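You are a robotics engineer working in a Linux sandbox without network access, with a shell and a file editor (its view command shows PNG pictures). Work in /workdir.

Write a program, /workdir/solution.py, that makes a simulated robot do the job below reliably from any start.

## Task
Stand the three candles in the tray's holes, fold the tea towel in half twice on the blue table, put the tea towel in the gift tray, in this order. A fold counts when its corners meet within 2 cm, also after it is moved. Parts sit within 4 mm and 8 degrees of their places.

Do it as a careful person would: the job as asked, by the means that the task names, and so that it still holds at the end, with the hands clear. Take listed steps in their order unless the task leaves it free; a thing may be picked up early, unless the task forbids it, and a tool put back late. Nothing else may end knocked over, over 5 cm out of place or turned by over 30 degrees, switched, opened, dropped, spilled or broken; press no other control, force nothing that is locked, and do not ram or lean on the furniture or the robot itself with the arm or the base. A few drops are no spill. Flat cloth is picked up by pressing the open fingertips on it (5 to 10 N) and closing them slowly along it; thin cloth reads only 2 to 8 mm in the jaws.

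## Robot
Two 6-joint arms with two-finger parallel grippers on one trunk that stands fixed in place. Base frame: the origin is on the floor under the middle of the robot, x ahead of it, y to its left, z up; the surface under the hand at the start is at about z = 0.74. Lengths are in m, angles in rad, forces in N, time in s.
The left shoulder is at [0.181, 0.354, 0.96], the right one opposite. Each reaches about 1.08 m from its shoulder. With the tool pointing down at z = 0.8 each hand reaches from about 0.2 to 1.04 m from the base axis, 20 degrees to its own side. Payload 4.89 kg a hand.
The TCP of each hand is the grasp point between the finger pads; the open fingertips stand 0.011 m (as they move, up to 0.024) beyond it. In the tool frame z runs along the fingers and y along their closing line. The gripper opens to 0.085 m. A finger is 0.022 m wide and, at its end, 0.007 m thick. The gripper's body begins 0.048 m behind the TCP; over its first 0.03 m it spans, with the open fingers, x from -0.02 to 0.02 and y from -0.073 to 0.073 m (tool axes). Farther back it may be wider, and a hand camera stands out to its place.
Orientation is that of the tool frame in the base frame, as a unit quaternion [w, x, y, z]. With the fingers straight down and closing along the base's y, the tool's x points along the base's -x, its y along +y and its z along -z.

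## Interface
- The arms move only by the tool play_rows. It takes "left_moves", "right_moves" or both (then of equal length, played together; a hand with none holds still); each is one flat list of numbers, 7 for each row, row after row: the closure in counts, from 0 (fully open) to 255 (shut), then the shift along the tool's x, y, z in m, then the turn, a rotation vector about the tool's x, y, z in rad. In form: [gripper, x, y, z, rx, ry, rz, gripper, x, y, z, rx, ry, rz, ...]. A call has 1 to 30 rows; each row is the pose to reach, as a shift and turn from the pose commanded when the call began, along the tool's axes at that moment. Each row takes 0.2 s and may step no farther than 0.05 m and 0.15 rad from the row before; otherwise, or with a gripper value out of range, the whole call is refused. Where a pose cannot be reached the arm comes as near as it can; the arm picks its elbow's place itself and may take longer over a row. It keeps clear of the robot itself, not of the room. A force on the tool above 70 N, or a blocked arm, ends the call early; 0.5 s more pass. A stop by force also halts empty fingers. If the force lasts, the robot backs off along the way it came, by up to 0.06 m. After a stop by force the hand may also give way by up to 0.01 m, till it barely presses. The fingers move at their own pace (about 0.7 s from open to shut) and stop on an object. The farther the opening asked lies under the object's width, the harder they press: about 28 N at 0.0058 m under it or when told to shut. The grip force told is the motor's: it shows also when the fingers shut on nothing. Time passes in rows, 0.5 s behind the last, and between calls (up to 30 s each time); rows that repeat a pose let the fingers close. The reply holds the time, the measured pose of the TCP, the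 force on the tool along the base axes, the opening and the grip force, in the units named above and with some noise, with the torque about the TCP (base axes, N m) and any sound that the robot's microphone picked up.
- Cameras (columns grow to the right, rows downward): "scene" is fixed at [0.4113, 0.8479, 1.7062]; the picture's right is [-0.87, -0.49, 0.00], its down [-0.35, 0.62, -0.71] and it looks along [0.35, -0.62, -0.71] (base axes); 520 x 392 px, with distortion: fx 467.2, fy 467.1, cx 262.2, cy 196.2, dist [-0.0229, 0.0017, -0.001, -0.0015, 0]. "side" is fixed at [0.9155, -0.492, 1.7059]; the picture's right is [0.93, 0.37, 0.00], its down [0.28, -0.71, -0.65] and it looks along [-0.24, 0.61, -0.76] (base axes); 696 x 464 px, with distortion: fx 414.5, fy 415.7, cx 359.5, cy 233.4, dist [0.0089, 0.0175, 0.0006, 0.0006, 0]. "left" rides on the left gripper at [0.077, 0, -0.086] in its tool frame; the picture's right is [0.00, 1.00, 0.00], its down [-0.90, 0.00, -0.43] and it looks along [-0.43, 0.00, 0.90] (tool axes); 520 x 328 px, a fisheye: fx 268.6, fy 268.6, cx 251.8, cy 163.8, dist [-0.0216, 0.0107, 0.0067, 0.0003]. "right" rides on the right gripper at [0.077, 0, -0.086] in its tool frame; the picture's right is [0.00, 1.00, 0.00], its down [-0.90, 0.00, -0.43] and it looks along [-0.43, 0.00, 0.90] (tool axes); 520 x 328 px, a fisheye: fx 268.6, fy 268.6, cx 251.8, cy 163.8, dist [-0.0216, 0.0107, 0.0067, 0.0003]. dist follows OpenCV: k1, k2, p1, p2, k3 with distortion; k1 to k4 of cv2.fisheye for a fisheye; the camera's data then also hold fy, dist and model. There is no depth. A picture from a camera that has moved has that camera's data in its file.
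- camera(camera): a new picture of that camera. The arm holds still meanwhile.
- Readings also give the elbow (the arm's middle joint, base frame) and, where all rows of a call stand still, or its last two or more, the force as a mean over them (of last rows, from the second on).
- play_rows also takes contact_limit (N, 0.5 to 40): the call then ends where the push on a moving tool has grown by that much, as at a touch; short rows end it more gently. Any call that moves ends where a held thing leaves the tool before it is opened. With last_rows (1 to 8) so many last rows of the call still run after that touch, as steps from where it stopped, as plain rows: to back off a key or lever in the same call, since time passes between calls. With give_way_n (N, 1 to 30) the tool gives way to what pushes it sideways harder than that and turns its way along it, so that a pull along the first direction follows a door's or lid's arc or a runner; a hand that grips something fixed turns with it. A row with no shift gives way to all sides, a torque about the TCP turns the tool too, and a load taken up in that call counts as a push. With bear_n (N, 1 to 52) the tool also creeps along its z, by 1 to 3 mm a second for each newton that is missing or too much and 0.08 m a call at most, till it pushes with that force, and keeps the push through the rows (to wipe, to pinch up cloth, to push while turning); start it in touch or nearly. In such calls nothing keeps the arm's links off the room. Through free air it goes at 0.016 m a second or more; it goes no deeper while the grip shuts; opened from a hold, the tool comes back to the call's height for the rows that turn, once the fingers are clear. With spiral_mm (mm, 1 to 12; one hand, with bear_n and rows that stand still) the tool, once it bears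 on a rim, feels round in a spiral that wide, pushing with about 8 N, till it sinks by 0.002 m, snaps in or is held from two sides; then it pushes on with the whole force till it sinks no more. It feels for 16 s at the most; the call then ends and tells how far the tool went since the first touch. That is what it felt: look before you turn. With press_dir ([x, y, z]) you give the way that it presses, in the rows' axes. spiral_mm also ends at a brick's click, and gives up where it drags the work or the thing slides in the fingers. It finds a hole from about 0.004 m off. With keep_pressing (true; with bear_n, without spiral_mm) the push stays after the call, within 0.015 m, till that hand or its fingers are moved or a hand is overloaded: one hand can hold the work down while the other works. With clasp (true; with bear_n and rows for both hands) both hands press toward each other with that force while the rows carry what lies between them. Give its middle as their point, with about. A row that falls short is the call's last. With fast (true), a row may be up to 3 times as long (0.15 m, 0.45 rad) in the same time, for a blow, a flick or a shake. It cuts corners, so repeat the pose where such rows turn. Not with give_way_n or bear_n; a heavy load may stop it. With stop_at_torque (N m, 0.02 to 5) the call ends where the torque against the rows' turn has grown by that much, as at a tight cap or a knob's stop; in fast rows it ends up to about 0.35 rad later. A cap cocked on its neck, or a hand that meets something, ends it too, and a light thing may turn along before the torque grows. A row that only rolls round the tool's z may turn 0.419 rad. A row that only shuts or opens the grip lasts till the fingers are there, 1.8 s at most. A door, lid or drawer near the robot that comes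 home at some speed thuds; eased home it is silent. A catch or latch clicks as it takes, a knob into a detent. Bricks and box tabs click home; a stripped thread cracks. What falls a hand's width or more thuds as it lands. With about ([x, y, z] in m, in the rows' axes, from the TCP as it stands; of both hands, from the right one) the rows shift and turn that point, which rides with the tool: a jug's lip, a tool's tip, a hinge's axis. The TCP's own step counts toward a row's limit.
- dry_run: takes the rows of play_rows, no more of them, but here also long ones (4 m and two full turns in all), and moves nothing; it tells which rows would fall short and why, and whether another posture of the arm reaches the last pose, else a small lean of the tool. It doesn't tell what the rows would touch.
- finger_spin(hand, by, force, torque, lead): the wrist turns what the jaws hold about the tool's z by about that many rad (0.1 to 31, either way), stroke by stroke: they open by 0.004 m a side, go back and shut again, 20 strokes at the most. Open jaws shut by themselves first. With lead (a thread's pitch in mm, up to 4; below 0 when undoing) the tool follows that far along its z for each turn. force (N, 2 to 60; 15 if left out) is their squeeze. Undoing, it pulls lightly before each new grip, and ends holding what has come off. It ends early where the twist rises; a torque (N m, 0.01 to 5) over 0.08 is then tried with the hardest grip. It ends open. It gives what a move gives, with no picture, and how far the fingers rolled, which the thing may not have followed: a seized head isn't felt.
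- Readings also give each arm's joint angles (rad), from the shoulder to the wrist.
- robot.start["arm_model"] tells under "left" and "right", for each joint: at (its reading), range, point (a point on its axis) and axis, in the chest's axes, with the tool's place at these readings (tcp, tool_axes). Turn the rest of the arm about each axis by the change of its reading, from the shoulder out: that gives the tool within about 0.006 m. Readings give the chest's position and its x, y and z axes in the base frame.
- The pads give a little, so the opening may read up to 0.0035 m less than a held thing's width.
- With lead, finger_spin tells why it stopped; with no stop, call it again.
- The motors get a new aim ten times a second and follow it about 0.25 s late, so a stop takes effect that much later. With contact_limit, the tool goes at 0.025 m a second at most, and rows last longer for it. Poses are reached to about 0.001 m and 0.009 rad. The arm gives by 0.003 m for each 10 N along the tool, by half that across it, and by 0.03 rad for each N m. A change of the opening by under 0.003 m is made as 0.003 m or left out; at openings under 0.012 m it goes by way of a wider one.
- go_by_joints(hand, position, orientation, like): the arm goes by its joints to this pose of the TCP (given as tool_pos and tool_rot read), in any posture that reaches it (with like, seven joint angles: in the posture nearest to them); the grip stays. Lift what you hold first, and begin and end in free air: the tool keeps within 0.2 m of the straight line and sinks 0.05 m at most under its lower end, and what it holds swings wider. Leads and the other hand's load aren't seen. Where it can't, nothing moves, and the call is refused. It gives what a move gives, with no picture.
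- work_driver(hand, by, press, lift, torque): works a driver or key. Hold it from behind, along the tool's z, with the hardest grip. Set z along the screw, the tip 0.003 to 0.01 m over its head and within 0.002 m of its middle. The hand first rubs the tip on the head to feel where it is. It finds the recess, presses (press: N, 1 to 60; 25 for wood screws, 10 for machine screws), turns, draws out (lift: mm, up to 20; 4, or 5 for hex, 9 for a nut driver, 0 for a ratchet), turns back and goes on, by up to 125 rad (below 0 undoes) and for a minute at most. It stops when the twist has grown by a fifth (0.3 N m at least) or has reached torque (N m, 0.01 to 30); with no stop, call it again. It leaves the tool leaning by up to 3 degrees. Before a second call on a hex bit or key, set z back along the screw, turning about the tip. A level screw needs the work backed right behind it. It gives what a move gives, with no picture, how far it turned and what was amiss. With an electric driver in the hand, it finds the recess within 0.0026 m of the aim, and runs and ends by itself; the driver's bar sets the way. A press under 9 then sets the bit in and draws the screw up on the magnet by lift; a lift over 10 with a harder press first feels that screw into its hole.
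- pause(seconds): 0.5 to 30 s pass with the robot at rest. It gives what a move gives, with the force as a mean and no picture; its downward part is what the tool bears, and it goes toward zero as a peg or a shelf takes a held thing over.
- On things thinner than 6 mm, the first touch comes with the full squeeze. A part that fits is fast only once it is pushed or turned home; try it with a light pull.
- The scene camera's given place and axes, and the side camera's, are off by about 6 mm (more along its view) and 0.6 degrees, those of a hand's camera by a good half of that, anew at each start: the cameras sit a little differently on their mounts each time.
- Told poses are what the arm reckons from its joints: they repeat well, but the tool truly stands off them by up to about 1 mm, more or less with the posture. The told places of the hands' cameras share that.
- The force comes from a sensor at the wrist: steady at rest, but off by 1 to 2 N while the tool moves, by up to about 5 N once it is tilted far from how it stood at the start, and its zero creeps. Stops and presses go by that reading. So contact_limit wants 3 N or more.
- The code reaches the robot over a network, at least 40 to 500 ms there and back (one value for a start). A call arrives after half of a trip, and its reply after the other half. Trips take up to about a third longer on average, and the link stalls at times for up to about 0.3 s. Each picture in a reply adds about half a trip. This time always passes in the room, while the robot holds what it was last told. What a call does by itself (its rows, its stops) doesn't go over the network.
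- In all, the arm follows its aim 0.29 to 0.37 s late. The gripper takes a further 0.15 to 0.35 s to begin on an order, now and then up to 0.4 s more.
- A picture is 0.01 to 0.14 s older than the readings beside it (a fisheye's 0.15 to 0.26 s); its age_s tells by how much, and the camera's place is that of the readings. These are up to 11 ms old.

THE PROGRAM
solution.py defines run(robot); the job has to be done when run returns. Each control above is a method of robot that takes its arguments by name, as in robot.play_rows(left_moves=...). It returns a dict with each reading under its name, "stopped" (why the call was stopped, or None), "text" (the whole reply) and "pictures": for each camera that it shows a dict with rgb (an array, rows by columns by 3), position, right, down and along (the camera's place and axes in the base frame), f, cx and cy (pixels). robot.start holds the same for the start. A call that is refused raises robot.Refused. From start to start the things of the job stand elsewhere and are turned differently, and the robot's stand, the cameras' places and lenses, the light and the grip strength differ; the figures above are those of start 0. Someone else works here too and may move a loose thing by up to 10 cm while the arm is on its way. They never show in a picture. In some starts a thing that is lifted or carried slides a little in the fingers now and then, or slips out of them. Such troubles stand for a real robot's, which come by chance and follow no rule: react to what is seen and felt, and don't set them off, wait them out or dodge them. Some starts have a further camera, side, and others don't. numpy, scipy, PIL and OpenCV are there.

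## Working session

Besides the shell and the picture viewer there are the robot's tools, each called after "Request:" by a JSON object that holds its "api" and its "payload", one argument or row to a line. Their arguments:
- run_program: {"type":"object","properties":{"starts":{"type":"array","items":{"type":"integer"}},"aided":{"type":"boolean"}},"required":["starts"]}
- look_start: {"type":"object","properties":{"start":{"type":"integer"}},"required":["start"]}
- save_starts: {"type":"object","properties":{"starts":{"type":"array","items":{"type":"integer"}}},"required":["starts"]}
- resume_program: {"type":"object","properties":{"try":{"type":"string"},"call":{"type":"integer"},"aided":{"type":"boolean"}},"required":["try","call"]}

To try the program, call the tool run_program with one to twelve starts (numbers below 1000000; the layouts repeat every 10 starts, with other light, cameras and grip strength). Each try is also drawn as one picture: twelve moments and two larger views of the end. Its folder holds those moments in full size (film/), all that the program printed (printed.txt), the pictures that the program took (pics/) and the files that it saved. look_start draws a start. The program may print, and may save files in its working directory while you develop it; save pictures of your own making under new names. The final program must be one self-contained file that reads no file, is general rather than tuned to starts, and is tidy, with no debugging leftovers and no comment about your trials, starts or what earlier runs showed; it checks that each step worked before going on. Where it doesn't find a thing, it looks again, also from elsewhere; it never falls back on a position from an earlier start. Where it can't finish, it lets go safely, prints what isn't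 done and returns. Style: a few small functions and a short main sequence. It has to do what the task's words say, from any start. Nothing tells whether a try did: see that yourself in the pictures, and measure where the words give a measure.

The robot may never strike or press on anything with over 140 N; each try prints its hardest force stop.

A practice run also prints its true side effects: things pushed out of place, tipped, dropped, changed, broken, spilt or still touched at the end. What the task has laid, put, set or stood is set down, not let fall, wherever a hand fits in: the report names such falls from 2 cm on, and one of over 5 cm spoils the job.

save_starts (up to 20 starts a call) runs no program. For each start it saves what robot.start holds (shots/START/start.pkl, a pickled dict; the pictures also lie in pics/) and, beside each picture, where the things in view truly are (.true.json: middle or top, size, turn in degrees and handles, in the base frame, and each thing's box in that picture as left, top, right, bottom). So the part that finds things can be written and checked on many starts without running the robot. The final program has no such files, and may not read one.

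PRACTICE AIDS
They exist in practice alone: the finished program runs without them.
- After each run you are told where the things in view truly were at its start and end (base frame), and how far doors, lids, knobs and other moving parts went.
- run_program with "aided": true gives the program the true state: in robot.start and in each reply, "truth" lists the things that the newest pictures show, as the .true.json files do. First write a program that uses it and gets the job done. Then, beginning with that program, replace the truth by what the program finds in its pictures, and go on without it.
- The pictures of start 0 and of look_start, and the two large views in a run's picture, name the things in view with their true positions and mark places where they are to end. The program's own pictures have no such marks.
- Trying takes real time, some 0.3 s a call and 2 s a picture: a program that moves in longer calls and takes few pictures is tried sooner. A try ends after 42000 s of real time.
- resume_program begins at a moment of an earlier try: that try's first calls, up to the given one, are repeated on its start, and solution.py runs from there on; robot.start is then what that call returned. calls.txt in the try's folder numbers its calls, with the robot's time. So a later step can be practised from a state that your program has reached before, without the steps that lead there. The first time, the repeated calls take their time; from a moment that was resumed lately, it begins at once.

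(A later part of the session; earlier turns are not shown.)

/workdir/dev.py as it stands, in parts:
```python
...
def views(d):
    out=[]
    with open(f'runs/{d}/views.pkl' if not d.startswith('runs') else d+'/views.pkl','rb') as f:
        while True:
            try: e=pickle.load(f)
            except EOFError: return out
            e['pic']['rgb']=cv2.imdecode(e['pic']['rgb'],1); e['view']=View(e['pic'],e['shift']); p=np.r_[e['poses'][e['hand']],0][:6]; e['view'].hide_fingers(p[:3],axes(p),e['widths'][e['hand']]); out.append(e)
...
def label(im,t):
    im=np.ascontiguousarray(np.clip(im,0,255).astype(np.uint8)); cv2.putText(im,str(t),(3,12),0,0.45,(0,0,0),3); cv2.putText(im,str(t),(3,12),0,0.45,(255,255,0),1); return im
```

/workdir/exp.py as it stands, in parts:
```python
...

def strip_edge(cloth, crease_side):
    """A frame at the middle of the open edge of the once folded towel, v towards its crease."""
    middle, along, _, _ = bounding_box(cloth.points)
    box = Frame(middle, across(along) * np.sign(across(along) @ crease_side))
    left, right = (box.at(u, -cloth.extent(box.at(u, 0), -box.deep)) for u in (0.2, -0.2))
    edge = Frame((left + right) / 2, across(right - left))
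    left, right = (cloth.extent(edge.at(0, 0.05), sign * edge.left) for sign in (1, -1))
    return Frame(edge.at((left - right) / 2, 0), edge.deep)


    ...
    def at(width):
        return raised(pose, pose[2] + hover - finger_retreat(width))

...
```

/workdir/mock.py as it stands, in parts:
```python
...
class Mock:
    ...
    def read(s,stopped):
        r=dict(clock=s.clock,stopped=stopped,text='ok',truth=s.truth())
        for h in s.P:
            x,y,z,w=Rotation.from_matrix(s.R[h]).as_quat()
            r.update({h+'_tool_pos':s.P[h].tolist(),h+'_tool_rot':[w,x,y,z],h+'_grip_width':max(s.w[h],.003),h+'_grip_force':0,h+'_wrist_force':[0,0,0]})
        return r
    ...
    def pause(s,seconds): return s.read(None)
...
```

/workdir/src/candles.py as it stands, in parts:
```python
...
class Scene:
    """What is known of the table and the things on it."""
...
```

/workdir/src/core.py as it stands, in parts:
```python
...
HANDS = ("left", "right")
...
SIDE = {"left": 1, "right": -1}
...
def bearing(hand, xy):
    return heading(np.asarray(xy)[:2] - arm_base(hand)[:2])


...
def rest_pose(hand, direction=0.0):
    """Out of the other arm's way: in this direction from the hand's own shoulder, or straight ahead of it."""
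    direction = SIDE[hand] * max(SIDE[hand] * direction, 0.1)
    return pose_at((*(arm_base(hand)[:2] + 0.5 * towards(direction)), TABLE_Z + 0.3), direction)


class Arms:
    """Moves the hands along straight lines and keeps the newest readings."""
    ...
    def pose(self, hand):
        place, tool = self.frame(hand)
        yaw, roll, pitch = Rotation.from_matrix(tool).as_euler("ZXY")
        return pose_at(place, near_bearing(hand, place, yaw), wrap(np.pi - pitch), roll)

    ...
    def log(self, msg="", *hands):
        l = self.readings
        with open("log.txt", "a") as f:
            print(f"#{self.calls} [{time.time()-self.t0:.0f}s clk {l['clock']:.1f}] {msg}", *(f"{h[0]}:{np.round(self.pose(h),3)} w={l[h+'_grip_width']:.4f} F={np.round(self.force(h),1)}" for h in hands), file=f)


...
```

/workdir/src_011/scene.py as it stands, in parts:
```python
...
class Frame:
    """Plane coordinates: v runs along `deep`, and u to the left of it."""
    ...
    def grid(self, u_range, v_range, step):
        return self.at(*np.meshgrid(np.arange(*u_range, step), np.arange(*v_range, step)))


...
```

```bash
cd /workdir && for s in 75 76 78 79 80 82 90; do echo "--- $s"; sed -n '/VARIANT/,$p' runs/013_start$s/log.txt | grep -v -e holes | sed -e 's/open [0-9.]* top/top/' -e 's/\[[0-9]*s clk [0-9.]*\]//' | cut -c1-210 | grep -E 'VARIANT|pinched|ridge|clasp|fold2|packet|box|scoop|lifted|tray|SHORT' | head -18; done
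```

```text
--- 75
#177  !VARIANT 0.03 0.012 [0.06 0.11]
#181  pinched 0.075 r:[ 0.773  0.084  0.765 -0.022  0.006  0.002] w=0.0191 F=[ 0.   1.8 11.9]
#185  == ridge: [[221, 23, 0], [-229, 43, 3], [-220, 39, 0], [176, 177, 1]] top 0.78 pairs [10, 160, 420, 427, 442, 451]
#189  clasped 0.07 r:[ 0.693  0.084  0.77  -0.022  0.004  0.002] w=0.0050 F=[ 0.3  0.4 -0.8]
#190  == clasp: [[197, 24, 0], [-200, 30, 3], [-198, 29, 0], [166, 171, 5]] top 0.791 pairs [4, 150, 390, 392, 395, 397]
#190  fold2 [-0.05  0.26] 0 room 0.031 reach 0.114 apart 1.00 edge True
#191  lifted r:[ 0.522 -0.081  1.028  1.574 -0.    -0.006] w=0.0050 F=[ 0.3  0.8 -0.6]
#203  == fold2: [[-88, -190, 3], [-76, -187, 0], [-81, -189, 1], [9, -198, 9]] top 0.775 pairs [5, 7, 13, 86, 91, 98]
#205  packet 0.264 0.184 lengths [239, 262, 256] widths [184, 176, 174]
#205  == box: [[-92, -106, 3], [-80, -102, 0], [-85, -104, 1], [6, -112, 9]] top 0.775 pairs [5, 7, 13, 86, 91, 98]
#208  scooped 0.000 r:[ 0.838 -0.073  0.768  1.588  0.     0.051] w=0.0104 F=[ 2.8 -0.1  6.3]
#209  == scooped: [[-91, -101, 3], [-78, -96, 0], [-83, -100, 1], [7, -104, 8]] top 0.779 pairs [6, 8, 14, 86, 90, 98]
#210  lifted r:[ 0.521 -0.362  1.068  1.572 -0.004  0.001] w=0.0040 F=[ 0.3  0.4 -0.7]
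#219  == tray 0.06: [[-97, -197, 7], [-90, -204, 5], [-104, -191, 6], [-8, -209, 10]] top 0.781 pairs [9, 10, 19, 82, 90, 98]
#223  clasped 0.05 r:[ 0.862 -0.362  0.781  1.571  0.001  0.001] w=0.0032 F=[-0.2  0.6  0. ]
#226  lifted r:[ 0.52  -0.362  1.069  1.569  0.007 -0.004] w=0.0032 F=[-0.1  0.3 -1.2]
#235  == tray 0.11: [[-79, -202, 5], [-59, -226, 27], [-114, -193, 10], [-5, -208, 13]] top 0.78 pairs [36, 38, 59, 66, 75, 110]
--- 76
#122  !VARIANT 0.08 0.0 [0.06 0.11]
#126  pinched 0.075 r:[ 0.768 -0.012  0.766 -0.008  0.008 -0.004] w=0.0196 F=[ 1.2 -1.1 13.1]
#130  == ridge: [[232, 40, 1], [-222, 35, 3], [-230, 39, 0], [225, 45, 0]] top 0.782 pairs [9, 9, 447, 454, 455, 462]
#134  clasped 0.07 r:[ 0.7   -0.012  0.77  -0.018  0.004  0.002] w=0.0043 F=[ 0.9 -0.3 -0.4]
#135  == clasp: [[218, 36, 1], [-199, 31, 4], [-217, 37, 0], [212, 40, 0]] top 0.787 pairs [7, 19, 411, 417, 429, 435]
#135  fold2 [-0.05  0.26] 0 room 0.034 reach 0.141 apart 1.00 edge True
#136  lifted r:[ 0.527 -0.17   1.031  1.578 -0.007  0.001] w=0.0041 F=[ 0.7 -0.4 -1. ]
#148  == fold2: [[-70, -217, 4], [-65, -194, 0], [-70, -214, 0], [-61, -215, 4]] top 0.79 pairs [5, 9, 10, 21, 22, 24]
#150  packet 0.261 0.182 lengths [255, 257, 200] widths [177, 176, 147]
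#150  == box: [[-83, -122, 4], [-77, -99, 0], [-82, -119, 0], [-74, -120, 4]] top 0.79 pairs [5, 9, 10, 21, 22, 24]
#153  scooped 0.000 r:[ 0.833 -0.166  0.768  1.527  0.003  0.052] w=0.0071 F=[ 2.4 -0.4  6.5]
#154  == scooped: [[-73, -130, 4], [-69, -107, 0], [-73, -126, 0], [-64, -128, 4]] top 0.781 pairs [6, 9, 10, 20, 22, 25]
#155  SHORT 0.429 stopped in row 4 (right hand): the held thing left the tool; the commanded pose is now the measured one stopped in row 4 (right hand): the held thing left the tool; the commanded pose is now t
#156  lifted r:[ 0.524 -0.464  1.069  1.564  0.006 -0.003] w=0.0000 F=[ 0.4 -0.7 -0.3]
#165  == tray 0.06: [[234, -248, 4], [237, -224, 0], [234, -244, 0], [242, -245, 4]] top 0.791 pairs [6, 9, 9, 20, 22, 25]
#169  clasped 0.05 r:[ 0.86  -0.464  0.779  1.568  0.004  0.001] w=0.0000 F=[ 0.3 -0.3  0. ]
#172  lifted r:[ 0.525 -0.464  1.069  1.565  0.004 -0.001] w=0.0000 F=[ 0.3 -0.7 -0.2]
#181  == tray 0.11: [[234, -248, 4], [237, -224, 0], [234, -244, 0], [242, -245, 4]] top 0.791 pairs [6, 9, 9, 20, 22, 25]
--- 78
#168  !VARIANT 0.08 0.0 [0.06 0.11]
#172  pinched 0.075 r:[ 0.798  0.152  0.766 -0.002  0.104  0.006] w=0.0200 F=[-1.6 -0.9 14.6]
#176  == ridge: [[232, 27, 0], [-222, 33, 0], [-223, 32, 3], [224, 23, 2]] top 0.776 pairs [3, 9, 446, 447, 454, 455]
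#180  clasped 0.07 r:[ 0.735  0.151  0.771  0.006 -0.004 -0.002] w=0.0035 F=[-0.1 -0.1  0. ]
#181  == clasp: [[222, 26, 0], [-196, 22, 1], [-195, 21, 4], [208, 22, 2]] top 0.785 pairs [3, 15, 403, 404, 417, 418]
#181  fold2 [-0.05  0.26] 0 room 0.034 reach 0.016 apart 1.00 edge True
#182  lifted r:[0.577 0.03  1.03  1.568 0.    0.   ] w=0.0035 F=[-0.2 -0.4 -0.8]
#194  == fold2: [[-82, -216, 0], [-86, -175, 1], [-82, -172, 0], [-87, -197, 1]] top 0.758 pairs [5, 20, 22, 26, 41, 44]
#196  packet 0.277 0.181 lengths [275, 276, 268] widths [179, 178, 178]
#196  == box: [[-82, -138, 0], [-87, -97, 1], [-83, -94, 0], [-87, -119, 1]] top 0.758 pairs [5, 20, 22, 26, 41, 44]
#199  scooped 0.016 r:[0.89  0.014 0.767 1.594 0.552 0.051] w=0.0135 F=[2.9 0.  6.9]
#200  == scooped: [[-90, -144, 0], [-94, -103, 1], [-90, -101, 0], [-95, -125, 1]] top 0.773 pairs [5, 19, 22, 25, 41, 43]
#201  lifted r:[ 0.577 -0.274  1.07   1.567  0.548  0.008] w=0.0032 F=[ 0.5 -0.7  0. ]
#210  == tray 0.06: [[-89, -211, 5], [-97, -178, 5], [-90, -190, 5], [-91, -196, 7]] top 0.775 pairs [6, 14, 15, 19, 21, 34]
#214  clasped 0.05 r:[ 0.912 -0.275  0.782  1.569  0.556  0.003] w=0.0027 F=[ 0.9 -1.2  0.4]
#217  lifted r:[ 0.575 -0.275  1.071  1.569  0.554  0.005] w=0.0027 F=[ 0.3 -1.2  0.1]
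#226  == tray 0.11: [[-96, -212, 5], [-78, -208, 7], [-85, -225, 7], [-70, -189, 10]] top 0.779 pairs [17, 18, 19, 21, 35, 39]
--- 79
#121  !VARIANT 0.03 0.012 [0.06 0.11]
#125  pinched 0.075 r:[0.765 0.187 0.767 0.01  0.102 0.007] w=0.0039 F=[-0.7  1.7 12.6]
#129  == ridge: [[226, 44, 0], [-226, 41, 0], [-229, 40, 1], [221, 40, 6]] top 0.78 pairs [3, 9, 447, 450, 452, 455]
#133  clasped 0.07 r:[ 0.689  0.187  0.77   0.01  -0.002 -0.002] w=0.0036 F=[-0.3  0.1 -0.2]
#134  == clasp: [[196, 30, 0], [-198, 24, 0], [-199, 23, 1], [191, 26, 6]] top 0.797 pairs [2, 9, 389, 390, 394, 395]
#134  fold2 [-0.05  0.26] 0 room 0.034 reach 0.062 apart 1.00 edge True
#135  lifted r:[ 0.527  0.026  1.029  1.569 -0.003  0.003] w=0.0036 F=[ 0.1  0.3 -0.7]
#147  == fold2: [[-65, -194, 3], [-81, -184, 8], [-80, -185, 0], [-64, -193, 10]] top 0.758 pairs [7, 8, 18, 19, 20, 20]
#149  packet 0.258 0.190 lengths [256, 256, 252] widths [192, 183, 180]
#149  == box: [[-76, -123, 3], [-92, -113, 8], [-91, -114, 0], [-75, -122, 10]] top 0.758 pairs [7, 8, 18, 19, 20, 20]
#150  SHORT 0.012 None  r:[0.878 0.029 0.803 1.572 0.203 0.052] w=0.0603 F=[-0.6 -0.1  0. ]
#152  scooped 0.000 r:[0.852 0.029 0.768 1.567 0.201 0.049] w=0.0075 F=[ 1.6 -0.4  6.7]
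#153  == scooped: [[-75, -127, 3], [-91, -119, 8], [-90, -120, 0], [-75, -123, 11]] top 0.769 pairs [8, 9, 17, 17, 19, 19]
#154  SHORT 0.433 stopped in row 4 (right hand): the held thing left the tool; the commanded pose is now the measured one stopped in row 4 (right hand): the held thing left the tool; the commanded pose is now t
#155  lifted r:[ 0.524 -0.27   1.071  1.566  0.204 -0.002] w=0.0000 F=[ 0.1  0.2 -0.5]
#164  == tray 0.06: [[226, -222, 3], [209, -214, 8], [211, -215, 0], [226, -218, 11]] top 0.764 pairs [8, 9, 17, 18, 19, 19]
#168  clasped 0.05 r:[ 0.86  -0.268  0.779  1.566  0.197 -0.001] w=0.0000 F=[-0.1  0.1  0.1]
#171  lifted r:[ 0.525 -0.268  1.071  1.565  0.2   -0.004] w=0.0000 F=[-0.8 -0.4 -0.3]
--- 80
#156  !VARIANT 0.08 0.0 [0.11 0.06]
#160  pinched 0.075 r:[ 0.779  0.195  0.767 -0.002  0.204  0.002] w=0.0036 F=[ 0.1 -1.7 14.2]
#164  == ridge: [[228, 25, 2], [-220, 24, 3], [-229, 27, 0], [226, 25, 0]] top 0.776 pairs [3, 10, 446, 448, 455, 457]
#168  clasped 0.07 r:[ 0.722  0.195  0.771 -0.002 -0.006 -0.   ] w=0.0044 F=[1.5 0.3 0.6]
#169  == clasp: [[217, 22, 2], [-191, 12, 3], [-200, 15, 0], [225, 26, 2]] top 0.785 pairs [9, 10, 408, 416, 417, 425]
#169  fold2 [-0.07  0.24] 0 room 0.014 reach 0.021 apart 1.00 edge True
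#170  lifted r:[ 0.557  0.055  1.031  1.574  0.001 -0.001] w=0.0040 F=[0.5 1.1 1.1]
#182  == fold2: [[-82, -212, 0], [-69, -194, 0], [-74, -194, 1], [-62, -231, 1]] top 0.761 pairs [5, 20, 22, 28, 38, 39]
#184  packet 0.271 0.186 lengths [267, 270, 268] widths [185, 180, 177]
#184  == box: [[-92, -116, 0], [-78, -98, 0], [-83, -98, 1], [-72, -136, 1]] top 0.761 pairs [5, 20, 22, 28, 38, 39]
#187  scooped 0.000 r:[0.871 0.045 0.768 1.529 0.403 0.055] w=0.0068 F=[4.5 0.7 7.9]
#188  == scooped: [[-98, -107, 0], [-82, -96, 0], [-87, -96, 1], [-76, -133, 1]] top 0.77 pairs [5, 16, 20, 34, 38, 39]
#189  lifted r:[ 0.573 -0.223  1.068  1.571  0.399  0.   ] w=0.0068 F=[1.5 0.7 0.2]
#198  == tray 0.11: [[-86, -211, 5], [-50, -216, 5], [-91, -195, 5], [-64, -225, 24]] top 0.775 pairs [17, 25, 32, 36, 45, 46]
#202  clasped 0.05 r:[ 0.908 -0.225  0.779  1.573  0.404 -0.003] w=0.0072 F=[ 1.1  0.5 -0.3]
#205  lifted r:[ 0.576 -0.226  1.072  1.579  0.399 -0.002] w=0.0068 F=[ 2.2  0.6 -0.5]
#214  == tray 0.06: [[-95, -202, 5], [-74, -226, 15], [-111, -186, 17], [-80, -225, 22]] top 0.777 pairs [9, 26, 32, 33, 50, 55]
--- 82
#199  !VARIANT 0.08 0.012 [0.06 0.11]
#203  pinched 0.075 r:[ 0.772  0.068  0.766 -0.008  0.01   0.004] w=0.0047 F=[ 0.3  0.2 14. ]
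#207  == ridge: [[226, 38, 0], [-226, 39, 0], [-231, 34, 1], [224, 34, 4]] top 0.776 pairs [6, 7, 450, 452, 455, 457]
#211  clasped 0.07 r:[ 0.693  0.068  0.771 -0.01  -0.002  0.004] w=0.0036 F=[0.2 0.3 0.3]
#212  == clasp: [[215, 30, 0], [-215, 33, 0], [-219, 27, 1], [212, 27, 4]] top 0.783 pairs [6, 7, 427, 430, 431, 434]
#212  fold2 [-0.04  0.26] 0 room 0.034 reach 0.106 apart 1.00 edge True
#213  lifted r:[ 0.528 -0.072  1.03   1.568  0.003  0.003] w=0.0036 F=[ 0.4  0.6 -0.3]
#225  == fold2: [[-82, -201, 1], [-79, -195, 1], [-87, -195, 0], [-82, -202, 5]] top 0.769 pairs [4, 7, 8, 8, 9, 10]
#227  packet 0.253 0.183 lengths [248, 250, 248] widths [180, 178, 183]
#227  == box: [[-85, -121, 1], [-82, -115, 1], [-90, -115, 0], [-85, -122, 5]] top 0.769 pairs [4, 7, 8, 8, 9, 10]
#230  scooped 0.000 r:[ 0.842 -0.067  0.767  1.582  0.     0.051] w=0.0080 F=[2.5 0.7 6.3]
#231  == scooped: [[-85, -118, 1], [-82, -111, 2], [-90, -112, 0], [-84, -119, 5]] top 0.773 pairs [4, 8, 8, 8, 9, 10]
#232  lifted r:[ 0.526 -0.363  1.069  1.568 -0.     0.008] w=0.0036 F=[ 0.1  0.4 -0.3]
#241  == tray 0.06: [[-77, -212, 8], [-80, -211, 7], [-80, -214, 5], [-76, -212, 13]] top 0.776 pairs [3, 4, 5, 5, 7, 9]
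#245  clasped 0.05 r:[ 0.863 -0.367  0.78   1.56  -0.008 -0.011] w=0.0072 F=[0.6 0.1 2.7]
#248  lifted r:[ 0.523 -0.363  1.069  1.559  0.003  0.   ] w=0.0036 F=[ 0.9  0.4 -0.4]
#257  == tray 0.11: [[-71, -204, 7], [-59, -214, 7], [-69, -228, 18], [-82, -202, 11]] top 0.777 pairs [12, 15, 21, 26, 26, 30]
--- 90
#142  !VARIANT 0.03 0.012 [0.11 0.06]
#146  pinched 0.075 r:[ 0.775  0.198  0.767  0.004  0.204 -0.002] w=0.0080 F=[ 0.3 -2.1 14. ]
#150  == ridge: [[230, 14, 4], [-225, 19, 3], [-231, 26, 0], [225, 13, 0]] top 0.774 pairs [6, 10, 450, 455, 456, 461]
#154  clasped 0.07 r:[ 0.709  0.198  0.771  0.002 -0.004  0.006] w=0.0035 F=[0.5 1.  1. ]
#155  == clasp: [[200, 8, 4], [-216, 17, 3], [-229, 26, 0], [197, 7, 0]] top 0.8 pairs [5, 16, 413, 416, 426, 429]
#155  fold2 [-0.07  0.24] 0 room 0.014 reach 0.018 apart 1.00 edge True
#156  lifted r:[0.557 0.059 1.029 1.569 0.001 0.001] w=0.0035 F=[0.  0.7 0.5]
#168  == fold2: [[-56, -195, 9], [-57, -198, 0], [-49, -220, 0], [-56, -193, 3]] top 0.787 pairs [6, 6, 10, 23, 27, 28]
#170  packet 0.269 0.180 lengths [269, 260, 234] widths [173, 170, 180]
#170  == box: [[-83, -108, 9], [-84, -111, 0], [-78, -134, 0], [-83, -106, 3]] top 0.787 pairs [6, 6, 10, 23, 27, 28]
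#173  scooped 0.000 r:[0.873 0.062 0.768 1.498 0.446 0.057] w=0.0035 F=[ 3.9 -0.5  7.3]
#174  == scooped: [[-82, -103, 9], [-84, -106, 0], [-77, -129, 1], [-81, -101, 3]] top 0.778 pairs [6, 6, 10, 23, 27, 28]
#175  lifted r:[ 0.574 -0.225  1.068  1.57   0.444  0.002] w=0.0035 F=[ 1.5 -0.1  0.5]
#184  == tray 0.11: [[-82, -192, 13], [-64, -227, 7], [-73, -228, 20], [-75, -193, 9]] top 0.78 pairs [8, 16, 36, 37, 38, 40]
#188  clasped 0.05 r:[ 0.911 -0.224  0.78   1.568  0.452 -0.001] w=0.0000 F=[1.4 0.  0.6]
#191  lifted r:[ 0.575 -0.224  1.071  1.567  0.454 -0.002] w=0.0000 F=[1.5 0.1 0.9]
#200  == tray 0.06: [[-82, -188, 14], [-65, -227, 7], [-73, -228, 20], [-75, -194, 9]] top 0.785 pairs [10, 15, 35, 36, 41, 43]
```

```bash
cd /workdir && grep -h SHORT runs/013_start81/log.txt | cut -c1-420 | head -8; echo; grep -h SHORT runs/013_start91/log.txt | cut -c1-420 | head -6;  echo; grep -c SHORT runs/013_*/log.txt
```

```text
#178 [3843s clk 466.2] SHORT 0.354 None  l:[ 0.757 -0.09   1.117 -0.19   0.148  0.004] w=0.0601 F=[-0.8 -0.2 -0.2]
#178 [3843s clk 466.2] SHORT 0.498 None  r:[ 0.376 -0.632  1.163 -0.87   0.079  0.001] w=0.0850 F=[-0.4  0.  -0.3]
#179 [3847s clk 467.2] SHORT 0.351 None  l:[ 0.757 -0.09   1.114 -0.165  0.141 -0.002] w=0.0601 F=[-0.4  0.  -0.4]
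#179 [3847s clk 467.2] SHORT 0.465 None  r:[ 0.35  -0.652  1.155 -0.925  0.08   0.002] w=0.0850 F=[ 0.   0.  -0.2]
#180 [3849s clk 468.1] SHORT 0.348 None  l:[ 0.758 -0.09   1.111 -0.143  0.141 -0.002] w=0.0601 F=[-0.2 -0.1 -0.3]
#180 [3849s clk 468.1] SHORT 0.434 None  r:[ 0.326 -0.669  1.147 -0.981  0.067  0.002] w=0.0850 F=[-0.1 -0.1  0. ]

#146 [3237s clk 368.8] SHORT 0.349 None  l:[ 0.764 -0.079  1.115 -0.181  0.137 -0.006] w=0.0600 F=[-0.3 -0.6  0.3]
#146 [3237s clk 368.8] SHORT 0.491 None  r:[ 0.37  -0.636  1.163 -0.884  0.081 -0.004] w=0.0851 F=[ 0.6  0.1 -0.1]
#147 [3241s clk 369.7] SHORT 0.343 None  l:[ 0.765 -0.078  1.108 -0.137  0.127 -0.007] w=0.0600 F=[ 0.1 -0.7  0.5]
#147 [3241s clk 369.7] SHORT 0.456 None  r:[ 0.342 -0.656  1.154 -0.941  0.072 -0.001] w=0.0851 F=[0.8 0.2 0.2]
#148 [3246s clk 370.9] SHORT 0.336 None  l:[ 0.766 -0.077  1.102 -0.093  0.119 -0.013] w=0.0600 F=[-0.1 -0.9  0. ]
#148 [3246s clk 370.9] SHORT 0.424 None  r:[ 0.317 -0.674  1.146 -1.     0.073 -0.004] w=0.0851 F=[ 0.6  0.6 -0.2]

runs/013_start74/log.txt:0
runs/013_start75/log.txt:0
runs/013_start76/log.txt:1
runs/013_start77/log.txt:0
runs/013_start78/log.txt:0
runs/013_start79/log.txt:2
runs/013_start80/log.txt:0
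runs/013_start81/log.txt:6
runs/013_start82/log.txt:1
runs/013_start83/log.txt:0
runs/013_start90/log.txt:0
runs/013_start91/log.txt:12
```

```bash
cd /workdir && sed -n '/#17[0-9] /p;/#18[0-4] /p' runs/013_start81/log.txt | cut -c1-260; echo; sed -n '174,182p' runs/013_start81/calls.txt | cut -c1-400; ls runs/013_start81; ls runs/013_start81/pics | head
```

```text
#170 [3661s clk 444.4] lifted l:[ 0.718 -0.29   1.143  0.399  0.223 -0.598] w=0.0020 F=[ 0.  -0.4 -0.7] r:[ 0.848 -0.595  1.14   0.386  0.034 -0.025] w=0.0031 F=[-0.2 -0.2 -0.7]
#171 [3705s clk 447.9] taut 0.414 True l:[ 0.696 -0.235  1.143  0.398  0.222 -0.6  ] w=0.0020 F=[ 0.4 -2.9 -1. ] r:[ 0.837 -0.638  1.14   0.386  0.034 -0.023] w=0.0031 F=[-1.2  1.9 -0.3]
#171 [3706s clk 447.9] spread [0.37 0.38] 67 room 0.009 reach 0.001 apart 0.00 edge False
#172 [3779s clk 453.7] laid l:[ 0.901 -0.168  0.771  0.396  0.291 -0.463] w=0.0020 F=[-0.1 -1.9  0.6] r:[ 1.057 -0.549  0.772  0.395  0.388 -0.228] w=0.0031 F=[-1.9 -0.4 -2.2]
#177 [3836s clk 462.8] == s9: [[835, -171, 753], [1079, -564, 762], [923, -577, 741], [841, -370, 753]] open 0.36 top 0.792 pairs [158, 199, 223, 307, 416, 463]
#177 [3836s clk 462.8] share 0.38 corners [] 
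#177 [3837s clk 462.8] chosen l0:0.58/3
#178 [3843s clk 466.2] SHORT 0.354 None  l:[ 0.757 -0.09   1.117 -0.19   0.148  0.004] w=0.0601 F=[-0.8 -0.2 -0.2]
#178 [3843s clk 466.2] SHORT 0.498 None  r:[ 0.376 -0.632  1.163 -0.87   0.079  0.001] w=0.0850 F=[-0.4  0.  -0.3]
#179 [3847s clk 467.2] SHORT 0.351 None  l:[ 0.757 -0.09   1.114 -0.165  0.141 -0.002] w=0.0601 F=[-0.4  0.  -0.4]
#179 [3847s clk 467.2] SHORT 0.465 None  r:[ 0.35  -0.652  1.155 -0.925  0.08   0.002] w=0.0850 F=[ 0.   0.  -0.2]
#180 [3849s clk 468.1] SHORT 0.348 None  l:[ 0.758 -0.09   1.111 -0.143  0.141 -0.002] w=0.0601 F=[-0.2 -0.1 -0.3]
#180 [3849s clk 468.1] SHORT 0.434 None  r:[ 0.326 -0.669  1.147 -0.981  0.067  0.002] w=0.0850 F=[-0.1 -0.1  0. ]
#183 [3860s clk 472.9] pinched 0.06 l:[ 0.759 -0.091  1.1   -0.099  0.132 -0.005] w=0.0000 F=[-0.6  0.1 -0.3]
#183 [3861s clk 472.9] trail left [0.59 0.12] 90 room 0.028 reach 0.006 apart 1.00 edge False
#184 [3874s clk 478.3] lifted l:[ 0.474 -0.465  1.358 -0.78   1.175 -0.426] w=0.0000 F=[ 0.8 -0.9 -1.3]

174 458.9 s play_rows
175 462.8 s play_rows
176 463.0 s camera
177 463.2 s camera
178 466.2 s play_rows
179 467.2 s play_rows
180 468.1 s play_rows
181 469.3 s play_rows
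182 470.2 s play_rows
calls.txt
film
film.png
log.txt
pics
printed.txt
scene.pkl
solution.py
views.pkl
000_left.json
000_left.png
000_right.json
000_right.png
000_scene.json
000_scene.png
000_side.json
000_side.png
002_left.json
002_left.png
```

```bash
cd /workdir && cat dev2.py; cat dev.py; cat t10.py; cat stages.py; cat brief.py
```

```text
exec(open("/workdir/dev.py").read()); exec(open("/workdir/src/candles.py").read()); exec(open("/workdir/src/towelsee.py").read())
def load_scene(d):
    p=pickle.load(open(f'runs/{d}/scene.pkl','rb'))
    def fr(v):
        f=Frame(v['origin'],v['deep']); f.__dict__.update(v); return f
    sc=Scene(fr(p['table']),fr(p['tray'])); sc.back=p['back']; sc.fixtures=spatial.KDTree(np.vstack([sc.back,(9,9)])); return sc
def maps(d,pat='.'):
    sc=load_scene(d); es=[e for e in views(d) if e['tag'] and re.match(pat,e['tag'])]; out=[]
    for a,b in zip(es,es[1:]):
        if a['tag']==b['tag'] and a['hand']=='left' and b['hand']=='right':
            c=Cloth(sc,[a['view'],b['view']]); t=[x for e in (a,b) for x in e['truth'] or [] if x['name']=='tea towel']
            out.append((a['tag'],c,np.array(t[-1]['own_corners']) if t else None,sc))
    return out
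def draw(c,tc,sc,txt,u0=170):
    im=np.ascontiguousarray(np.clip(c.rgb,0,255).astype(np.uint8))
    if tc is not None:
        for k,p in enumerate(tc):
            q=np.unravel_index(np.linalg.norm(c.grid-p[:2],axis=-1).argmin(),c.mask.shape); cv2.circle(im,(int(q[1]),int(q[0])),4,[(255,0,0),(0,255,0),(0,0,255),(0,0,0)][k],1)
    return label(im[::-1,:u0:-1][40:],txt)
import glob, json, pickle, os, sys
for f in ("core","view","scene"):
    exec(open(f"/workdir/src/{f}.py").read())
from PIL import Image
def grid(ims, cols, out="pics/m.png"):
    h=max(i.shape[0] for i in ims); w=max(i.shape[1] for i in ims)
    W=np.zeros((h*((len(ims)+cols-1)//cols), w*cols,3),np.uint8)
    for k,i in enumerate(ims):
        i=np.clip(i,0,255).astype(np.uint8)
        if i.ndim==2: i=np.dstack([i]*3)
        W[h*(k//cols):h*(k//cols)+i.shape[0], w*(k%cols):w*(k%cols)+i.shape[1]]=i
    Image.fromarray(W).save(out)
def logs(pat):
    return {d.split('start')[-1]: pickle.load(open(d+'/log.pkl','rb')) for d in sorted(glob.glob(f'runs/{pat}'), key=lambda d:int(d.split('start')[-1].split('_')[0])) if os.path.exists(d+'/log.pkl')}
def views(d):
    out=[]
    with open(f'runs/{d}/views.pkl' if not d.startswith('runs') else d+'/views.pkl','rb') as f:
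        while True:
            try: e=pickle.load(f)
            except EOFError: return out
            e['pic']['rgb']=cv2.imdecode(e['pic']['rgb'],1); e['view']=View(e['pic'],e['shift']); p=np.r_[e['poses'][e['hand']],0][:6]; e['view'].hide_fingers(p[:3],axes(p),e['widths'][e['hand']]); out.append(e)
def true_table(es):
    t=[x for e in es for x in (e['truth'] or []) if x['name']=='blue table'][0]; d=towards(np.radians(t['yaw']+90))
    T=Frame(np.array(t['top'][:2])-0.34*d,d); T.length=1.3; T.depth=.7; return T
def label(im,t):
    im=np.ascontiguousarray(np.clip(im,0,255).astype(np.uint8)); cv2.putText(im,str(t),(3,12),0,0.45,(0,0,0),3); cv2.putText(im,str(t),(3,12),0,0.45,(255,255,0),1); return im
exec(open('dev2.py').read())
# usage: tagregex cols starts...
ims=[]; cols=int(sys.argv[2])
for d in sys.argv[3:]:
    row=[]
    for t,c,tc,sc in maps(d,sys.argv[1])[:cols]:
        im=np.ascontiguousarray(np.clip(c.rgb,0,255).astype(np.uint8))
        if tc is not None:
            for k,p in enumerate(tc):
                q=np.unravel_index(np.linalg.norm(c.grid-p[:2],axis=-1).argmin(),c.mask.shape); cv2.circle(im,(int(q[1]),int(q[0])),5,[(255,0,0),(0,160,0),(0,0,255),(0,0,0)][k],2)
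        r,q=np.argwhere(c.mask).mean(axis=0).astype(int); im=np.pad(im,((200,200),(200,200),(0,0)))
        im=cv2.resize(im[r+200-115:r+200+105,q+200-165:q+200+165][::-1,::-1],None,fx=0.72,fy=0.72,interpolation=cv2.INTER_AREA)
        row.append(label(im,f"{d[9:]} {t} {c.share:.2f}"))
    ims+=row+[row[0]*0]*(cols-len(row))
grid(ims,cols)
import re,sys,glob
pat=sys.argv[2]
for d in sorted(glob.glob(f'runs/{sys.argv[1]}')):
    out=[]
    for l in open(d+'/log.txt'):
        m=re.match(r'#(\d+) \[.*?\] == ([\w .]+): (\[\[.*\]\]) open (\S+) top (\S+) pairs (.*)',l)
        if m and re.fullmatch(pat,m[2].split()[0]):
            c=eval(m[3]); p=eval(m[6])
            out.append(f"  {m[1]:>3} {m[2]:9} "+' '.join(f"{a:4},{b:4},{z:<3}" for a,b,z in c)+(f" max {p[-1]}" if p[-1]<200 else f" two {p[0]} {p[1]}"))
        elif '!' in l: out.append('  '+l.split('] ',1)[1].strip())
    if out: print(d[5:]); print('\n'.join(out))
import re,sys,glob
for d in sorted(glob.glob(f'runs/{sys.argv[1]}')):
    L=open(d+'/log.txt').read().split('\n'); i=[k for k,l in enumerate(L) if 'CANDLES' in l]
    out=[]
    for l in L[(i[0] if i else 0):]:
        b=re.sub(r'^#\d+ \[.*?\] ','',l)
        w=','.join(f"{float(x)*1000:.0f}" for h,x in re.findall(r'([lr]):\[.*?\] w=([0-9.]+)',b))
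        if b.startswith('laid'): out.append('dn'+w)
        elif b.startswith('taut'): out.append('T'+b.split()[1][1:]+b.split()[2][0])
        elif b.startswith('chosen'): out.append(b[7:].replace('0.','.'))
        elif b.startswith('SHORT'): out.append('LEFT' if 'left the' in b else 'SHORT'+b.split()[1][1:])
        elif b.startswith('share'): out.append('\n   ['+b[6:].replace('corners ','').replace(' depths None','').replace('0.','.').replace(', ',' ')+']')
        elif b.startswith(('CANDLES','STRIP','!')): out.append(b[:14])
    print(d[5:],' '.join(out))
```

```bash
cd /workdir && cat > t16.py <<'EOF'
exec(open('dev2.py').read())
ims=[]
for s in (74,79,82,75,76,78,80,90):
    es=[e for e in views(f'013_start{s}') if e['tag']=='ridge']
    ims.append(label(es[0]['view'].rgb[20:280,60:450],s))
grid(ims,4)
EOF
python3 t16.py; python3 stages.py '013_*' 'strip|ridge|clasp|laid3|tray|again' | grep -A8 -E 'start(78|80|82|90)'
```

```text
013_start78
  168 strip      249,   7,0   -242,   4,1   -245,   2,2    240,   3,1   two 4 10
  !VARIANT 0.08 0.0 [0.06 0.11]
  176 ridge      232,  27,0   -222,  33,0   -223,  32,3    224,  23,2   two 3 9
  181 clasp      222,  26,0   -196,  22,1   -195,  21,4    208,  22,2   two 3 15
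  206 laid3      -90,-215,5    -98,-181,5    -91,-193,5    -92,-199,7   max 35
  210 tray 0.06  -89,-211,5    -97,-178,5    -90,-190,5    -91,-196,7   max 34
  215 again      -87,-307,5    -97,-273,5    -90,-285,5    -91,-276,10  max 35
  222 laid3      -97,-213,5    -79,-209,7    -85,-227,7    -70,-190,10  max 40
--
013_start80
  156 strip      246,  -7,2   -237, -11,3   -247,  -7,0    245,  -7,0   two 2 11
  !VARIANT 0.08 0.0 [0.11 0.06]
  164 ridge      228,  25,2   -220,  24,3   -229,  27,0    226,  25,0   two 3 10
  169 clasp      217,  22,2   -191,  12,3   -200,  15,0    225,  26,2   two 9 10
  194 laid3      -86,-211,5    -50,-215,5    -91,-195,5    -64,-225,25  max 46
  198 tray 0.11  -86,-211,5    -50,-216,5    -91,-195,5    -64,-225,24  max 46
  203 again      -86,-306,5    -50,-310,5    -91,-290,5    -64,-320,24  max 46
  210 laid3      -95,-202,5    -74,-226,15  -111,-186,18   -80,-225,22  max 55
--
013_start82
  199 strip      246,   4,0   -244,   9,0   -248,   2,1    243,   3,4   two 5 8
  !VARIANT 0.08 0.012 [0.06 0.11]
  207 ridge      226,  38,0   -226,  39,0   -231,  34,1    224,  34,4   two 6 7
  212 clasp      215,  30,0   -215,  33,0   -219,  27,1    212,  27,4   two 6 7
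  237 laid3      -77,-212,8    -80,-211,7    -80,-214,5    -76,-212,13  max 9
  241 tray 0.06  -77,-212,8    -80,-211,7    -80,-214,5    -76,-212,13  max 9
  246 again      -78,-310,8    -80,-310,7    -81,-312,5    -76,-311,12  max 9
  253 laid3      -71,-208,8    -59,-218,9    -69,-228,24   -82,-206,11  max 29
--
013_start90
  142 strip      245, -19,4   -242, -12,3   -248,  -5,0    241, -19,0   two 6 10
  !VARIANT 0.03 0.012 [0.11 0.06]
  150 ridge      230,  14,4   -225,  19,3   -231,  26,0    225,  13,0   two 6 10
  155 clasp      200,   8,4   -216,  17,3   -229,  26,0    197,   7,0   two 5 16
  180 laid3      -82,-193,13   -64,-228,9    -73,-228,21   -75,-194,9   max 40
  184 tray 0.11  -82,-192,13   -64,-227,7    -73,-228,20   -75,-193,9   max 40
  189 again      -82,-288,13   -65,-322,7    -73,-323,20   -75,-289,9   max 38
  196 laid3      -82,-193,13   -65,-227,7    -73,-228,20   -75,-194,9   max 38
```

View /workdir/pics/m.png

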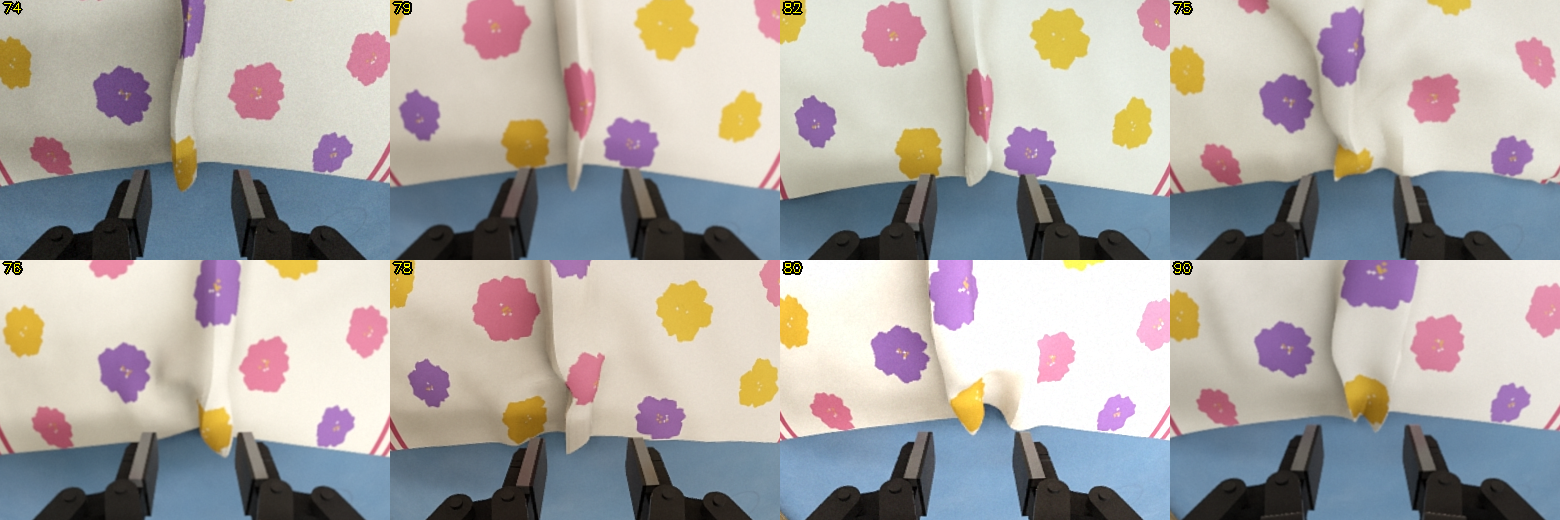

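```bash
cd /workdir && cp -r src src_013 && cp exp.py exp_013.py && python3 - <<'EOF'
import re
s=open('exp.py').read()
head=s[:s.index('def strip_edge')]
open('devhead.py','w').write(head+'''
def resumed(robot):
    robot.start = {**robot.pause(seconds=0.5), "pictures": {}}
    arms = Arms(robot)
    here = arms.pose("right")
    key = min(SCENES, key=lambda k: np.linalg.norm(np.array(SCENES[k]["right"]) - here[:3]) + abs(SCENES[k]["clock"] - arms.readings["clock"]))
    p = SCENES[key]
    table = Frame(*p["table"][:2]); table.length, table.depth = p["table"][2:]
    scene = Scene(table, Frame(*p["tray"]))
    scene.fixtures = spatial.KDTree(np.array(p["back"] + [(9, 9)]))
    arms.rest = {hand: rest_pose(hand, bearing(hand, table.at(SIDE[hand] * table.length / 2, 0))) for hand in HANDS}
    back = np.array(p["back"])
    pickle.dump(dict(table=vars(scene.table), tray=vars(scene.tray), back=back), open("scene.pkl", "wb"))
    arms.log(f"resumed {key}")
    return arms, scene, p

''')
EOF
cat > mkscenes.py <<'EOF'
# usage: mkscenes.py run:call ...   -> scenes.py
import pickle,sys,re,numpy as np,os
out={}
for a in sys.argv[1:]:
    d,call=a.split(':')
    p=pickle.load(open(f'runs/{d}/scene.pkl','rb'))
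    clk=[float(l.split()[1]) for l in open(f'runs/{d}/calls.txt') if l.split()[0]==call][0]
    e=pickle.load(open(f'runs/{d}/edge.pkl','rb')) if os.path.exists(f'runs/{d}/edge.pkl') else None
    L=lambda v:[round(float(x),5) for x in v]
    out[a]=dict(table=[L(p['table']['origin']),L(p['table']['deep']),float(p['table']['length']),float(p['table']['depth'])],tray=[L(p['tray']['origin']),L(p['tray']['deep'])],back=[L(np.round(b,3)) for b in p['back'][::3]],clock=clk+0.7,right=[0,0,0],edge=e and [L(e['origin']),L(e['deep'])])
open('scenes.py','w').write('SCENES = '+repr(out)+'\n')
EOF
sed -n '117,124p' runs/013_start79/calls.txt; grep -n -E 'STRIP|VARIANT' runs/013_start79/log.txt | cut -c1-150;  sed -n '196,201p' runs/013_start82/calls.txt; grep -n -E 'STRIP|VARIANT' runs/013_start82/log.txt | cut -c1-150
```

```text
117 273.2 s camera
118 273.6 s camera
119 276.6 s play_rows
120 276.9 s camera
121 277.3 s camera
122 281.6 s play_rows
123 284.2 s play_rows
124 285.3 s play_rows
57:#121 [1937s clk 276.6] STRIP depths [178, 175, 172, 174, 176] length 0.496 corners [1.0, 0.99, 0.98, 0.79]
58:#121 [1937s clk 276.6] !VARIANT 0.03 0.012 [0.06 0.11]
196 454.5 s camera
197 457.6 s play_rows
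198 457.6 s camera
199 457.8 s camera
200 461.0 s play_rows
201 463.4 s play_rows
101:#199 [3875s clk 457.6] STRIP depths [182, 178, 171, 172, 179] length 0.496 corners [1.0, 0.99, 0.98, 0.81]
102:#199 [3875s clk 457.6] !VARIANT 0.08 0.012 [0.06 0.11]
```

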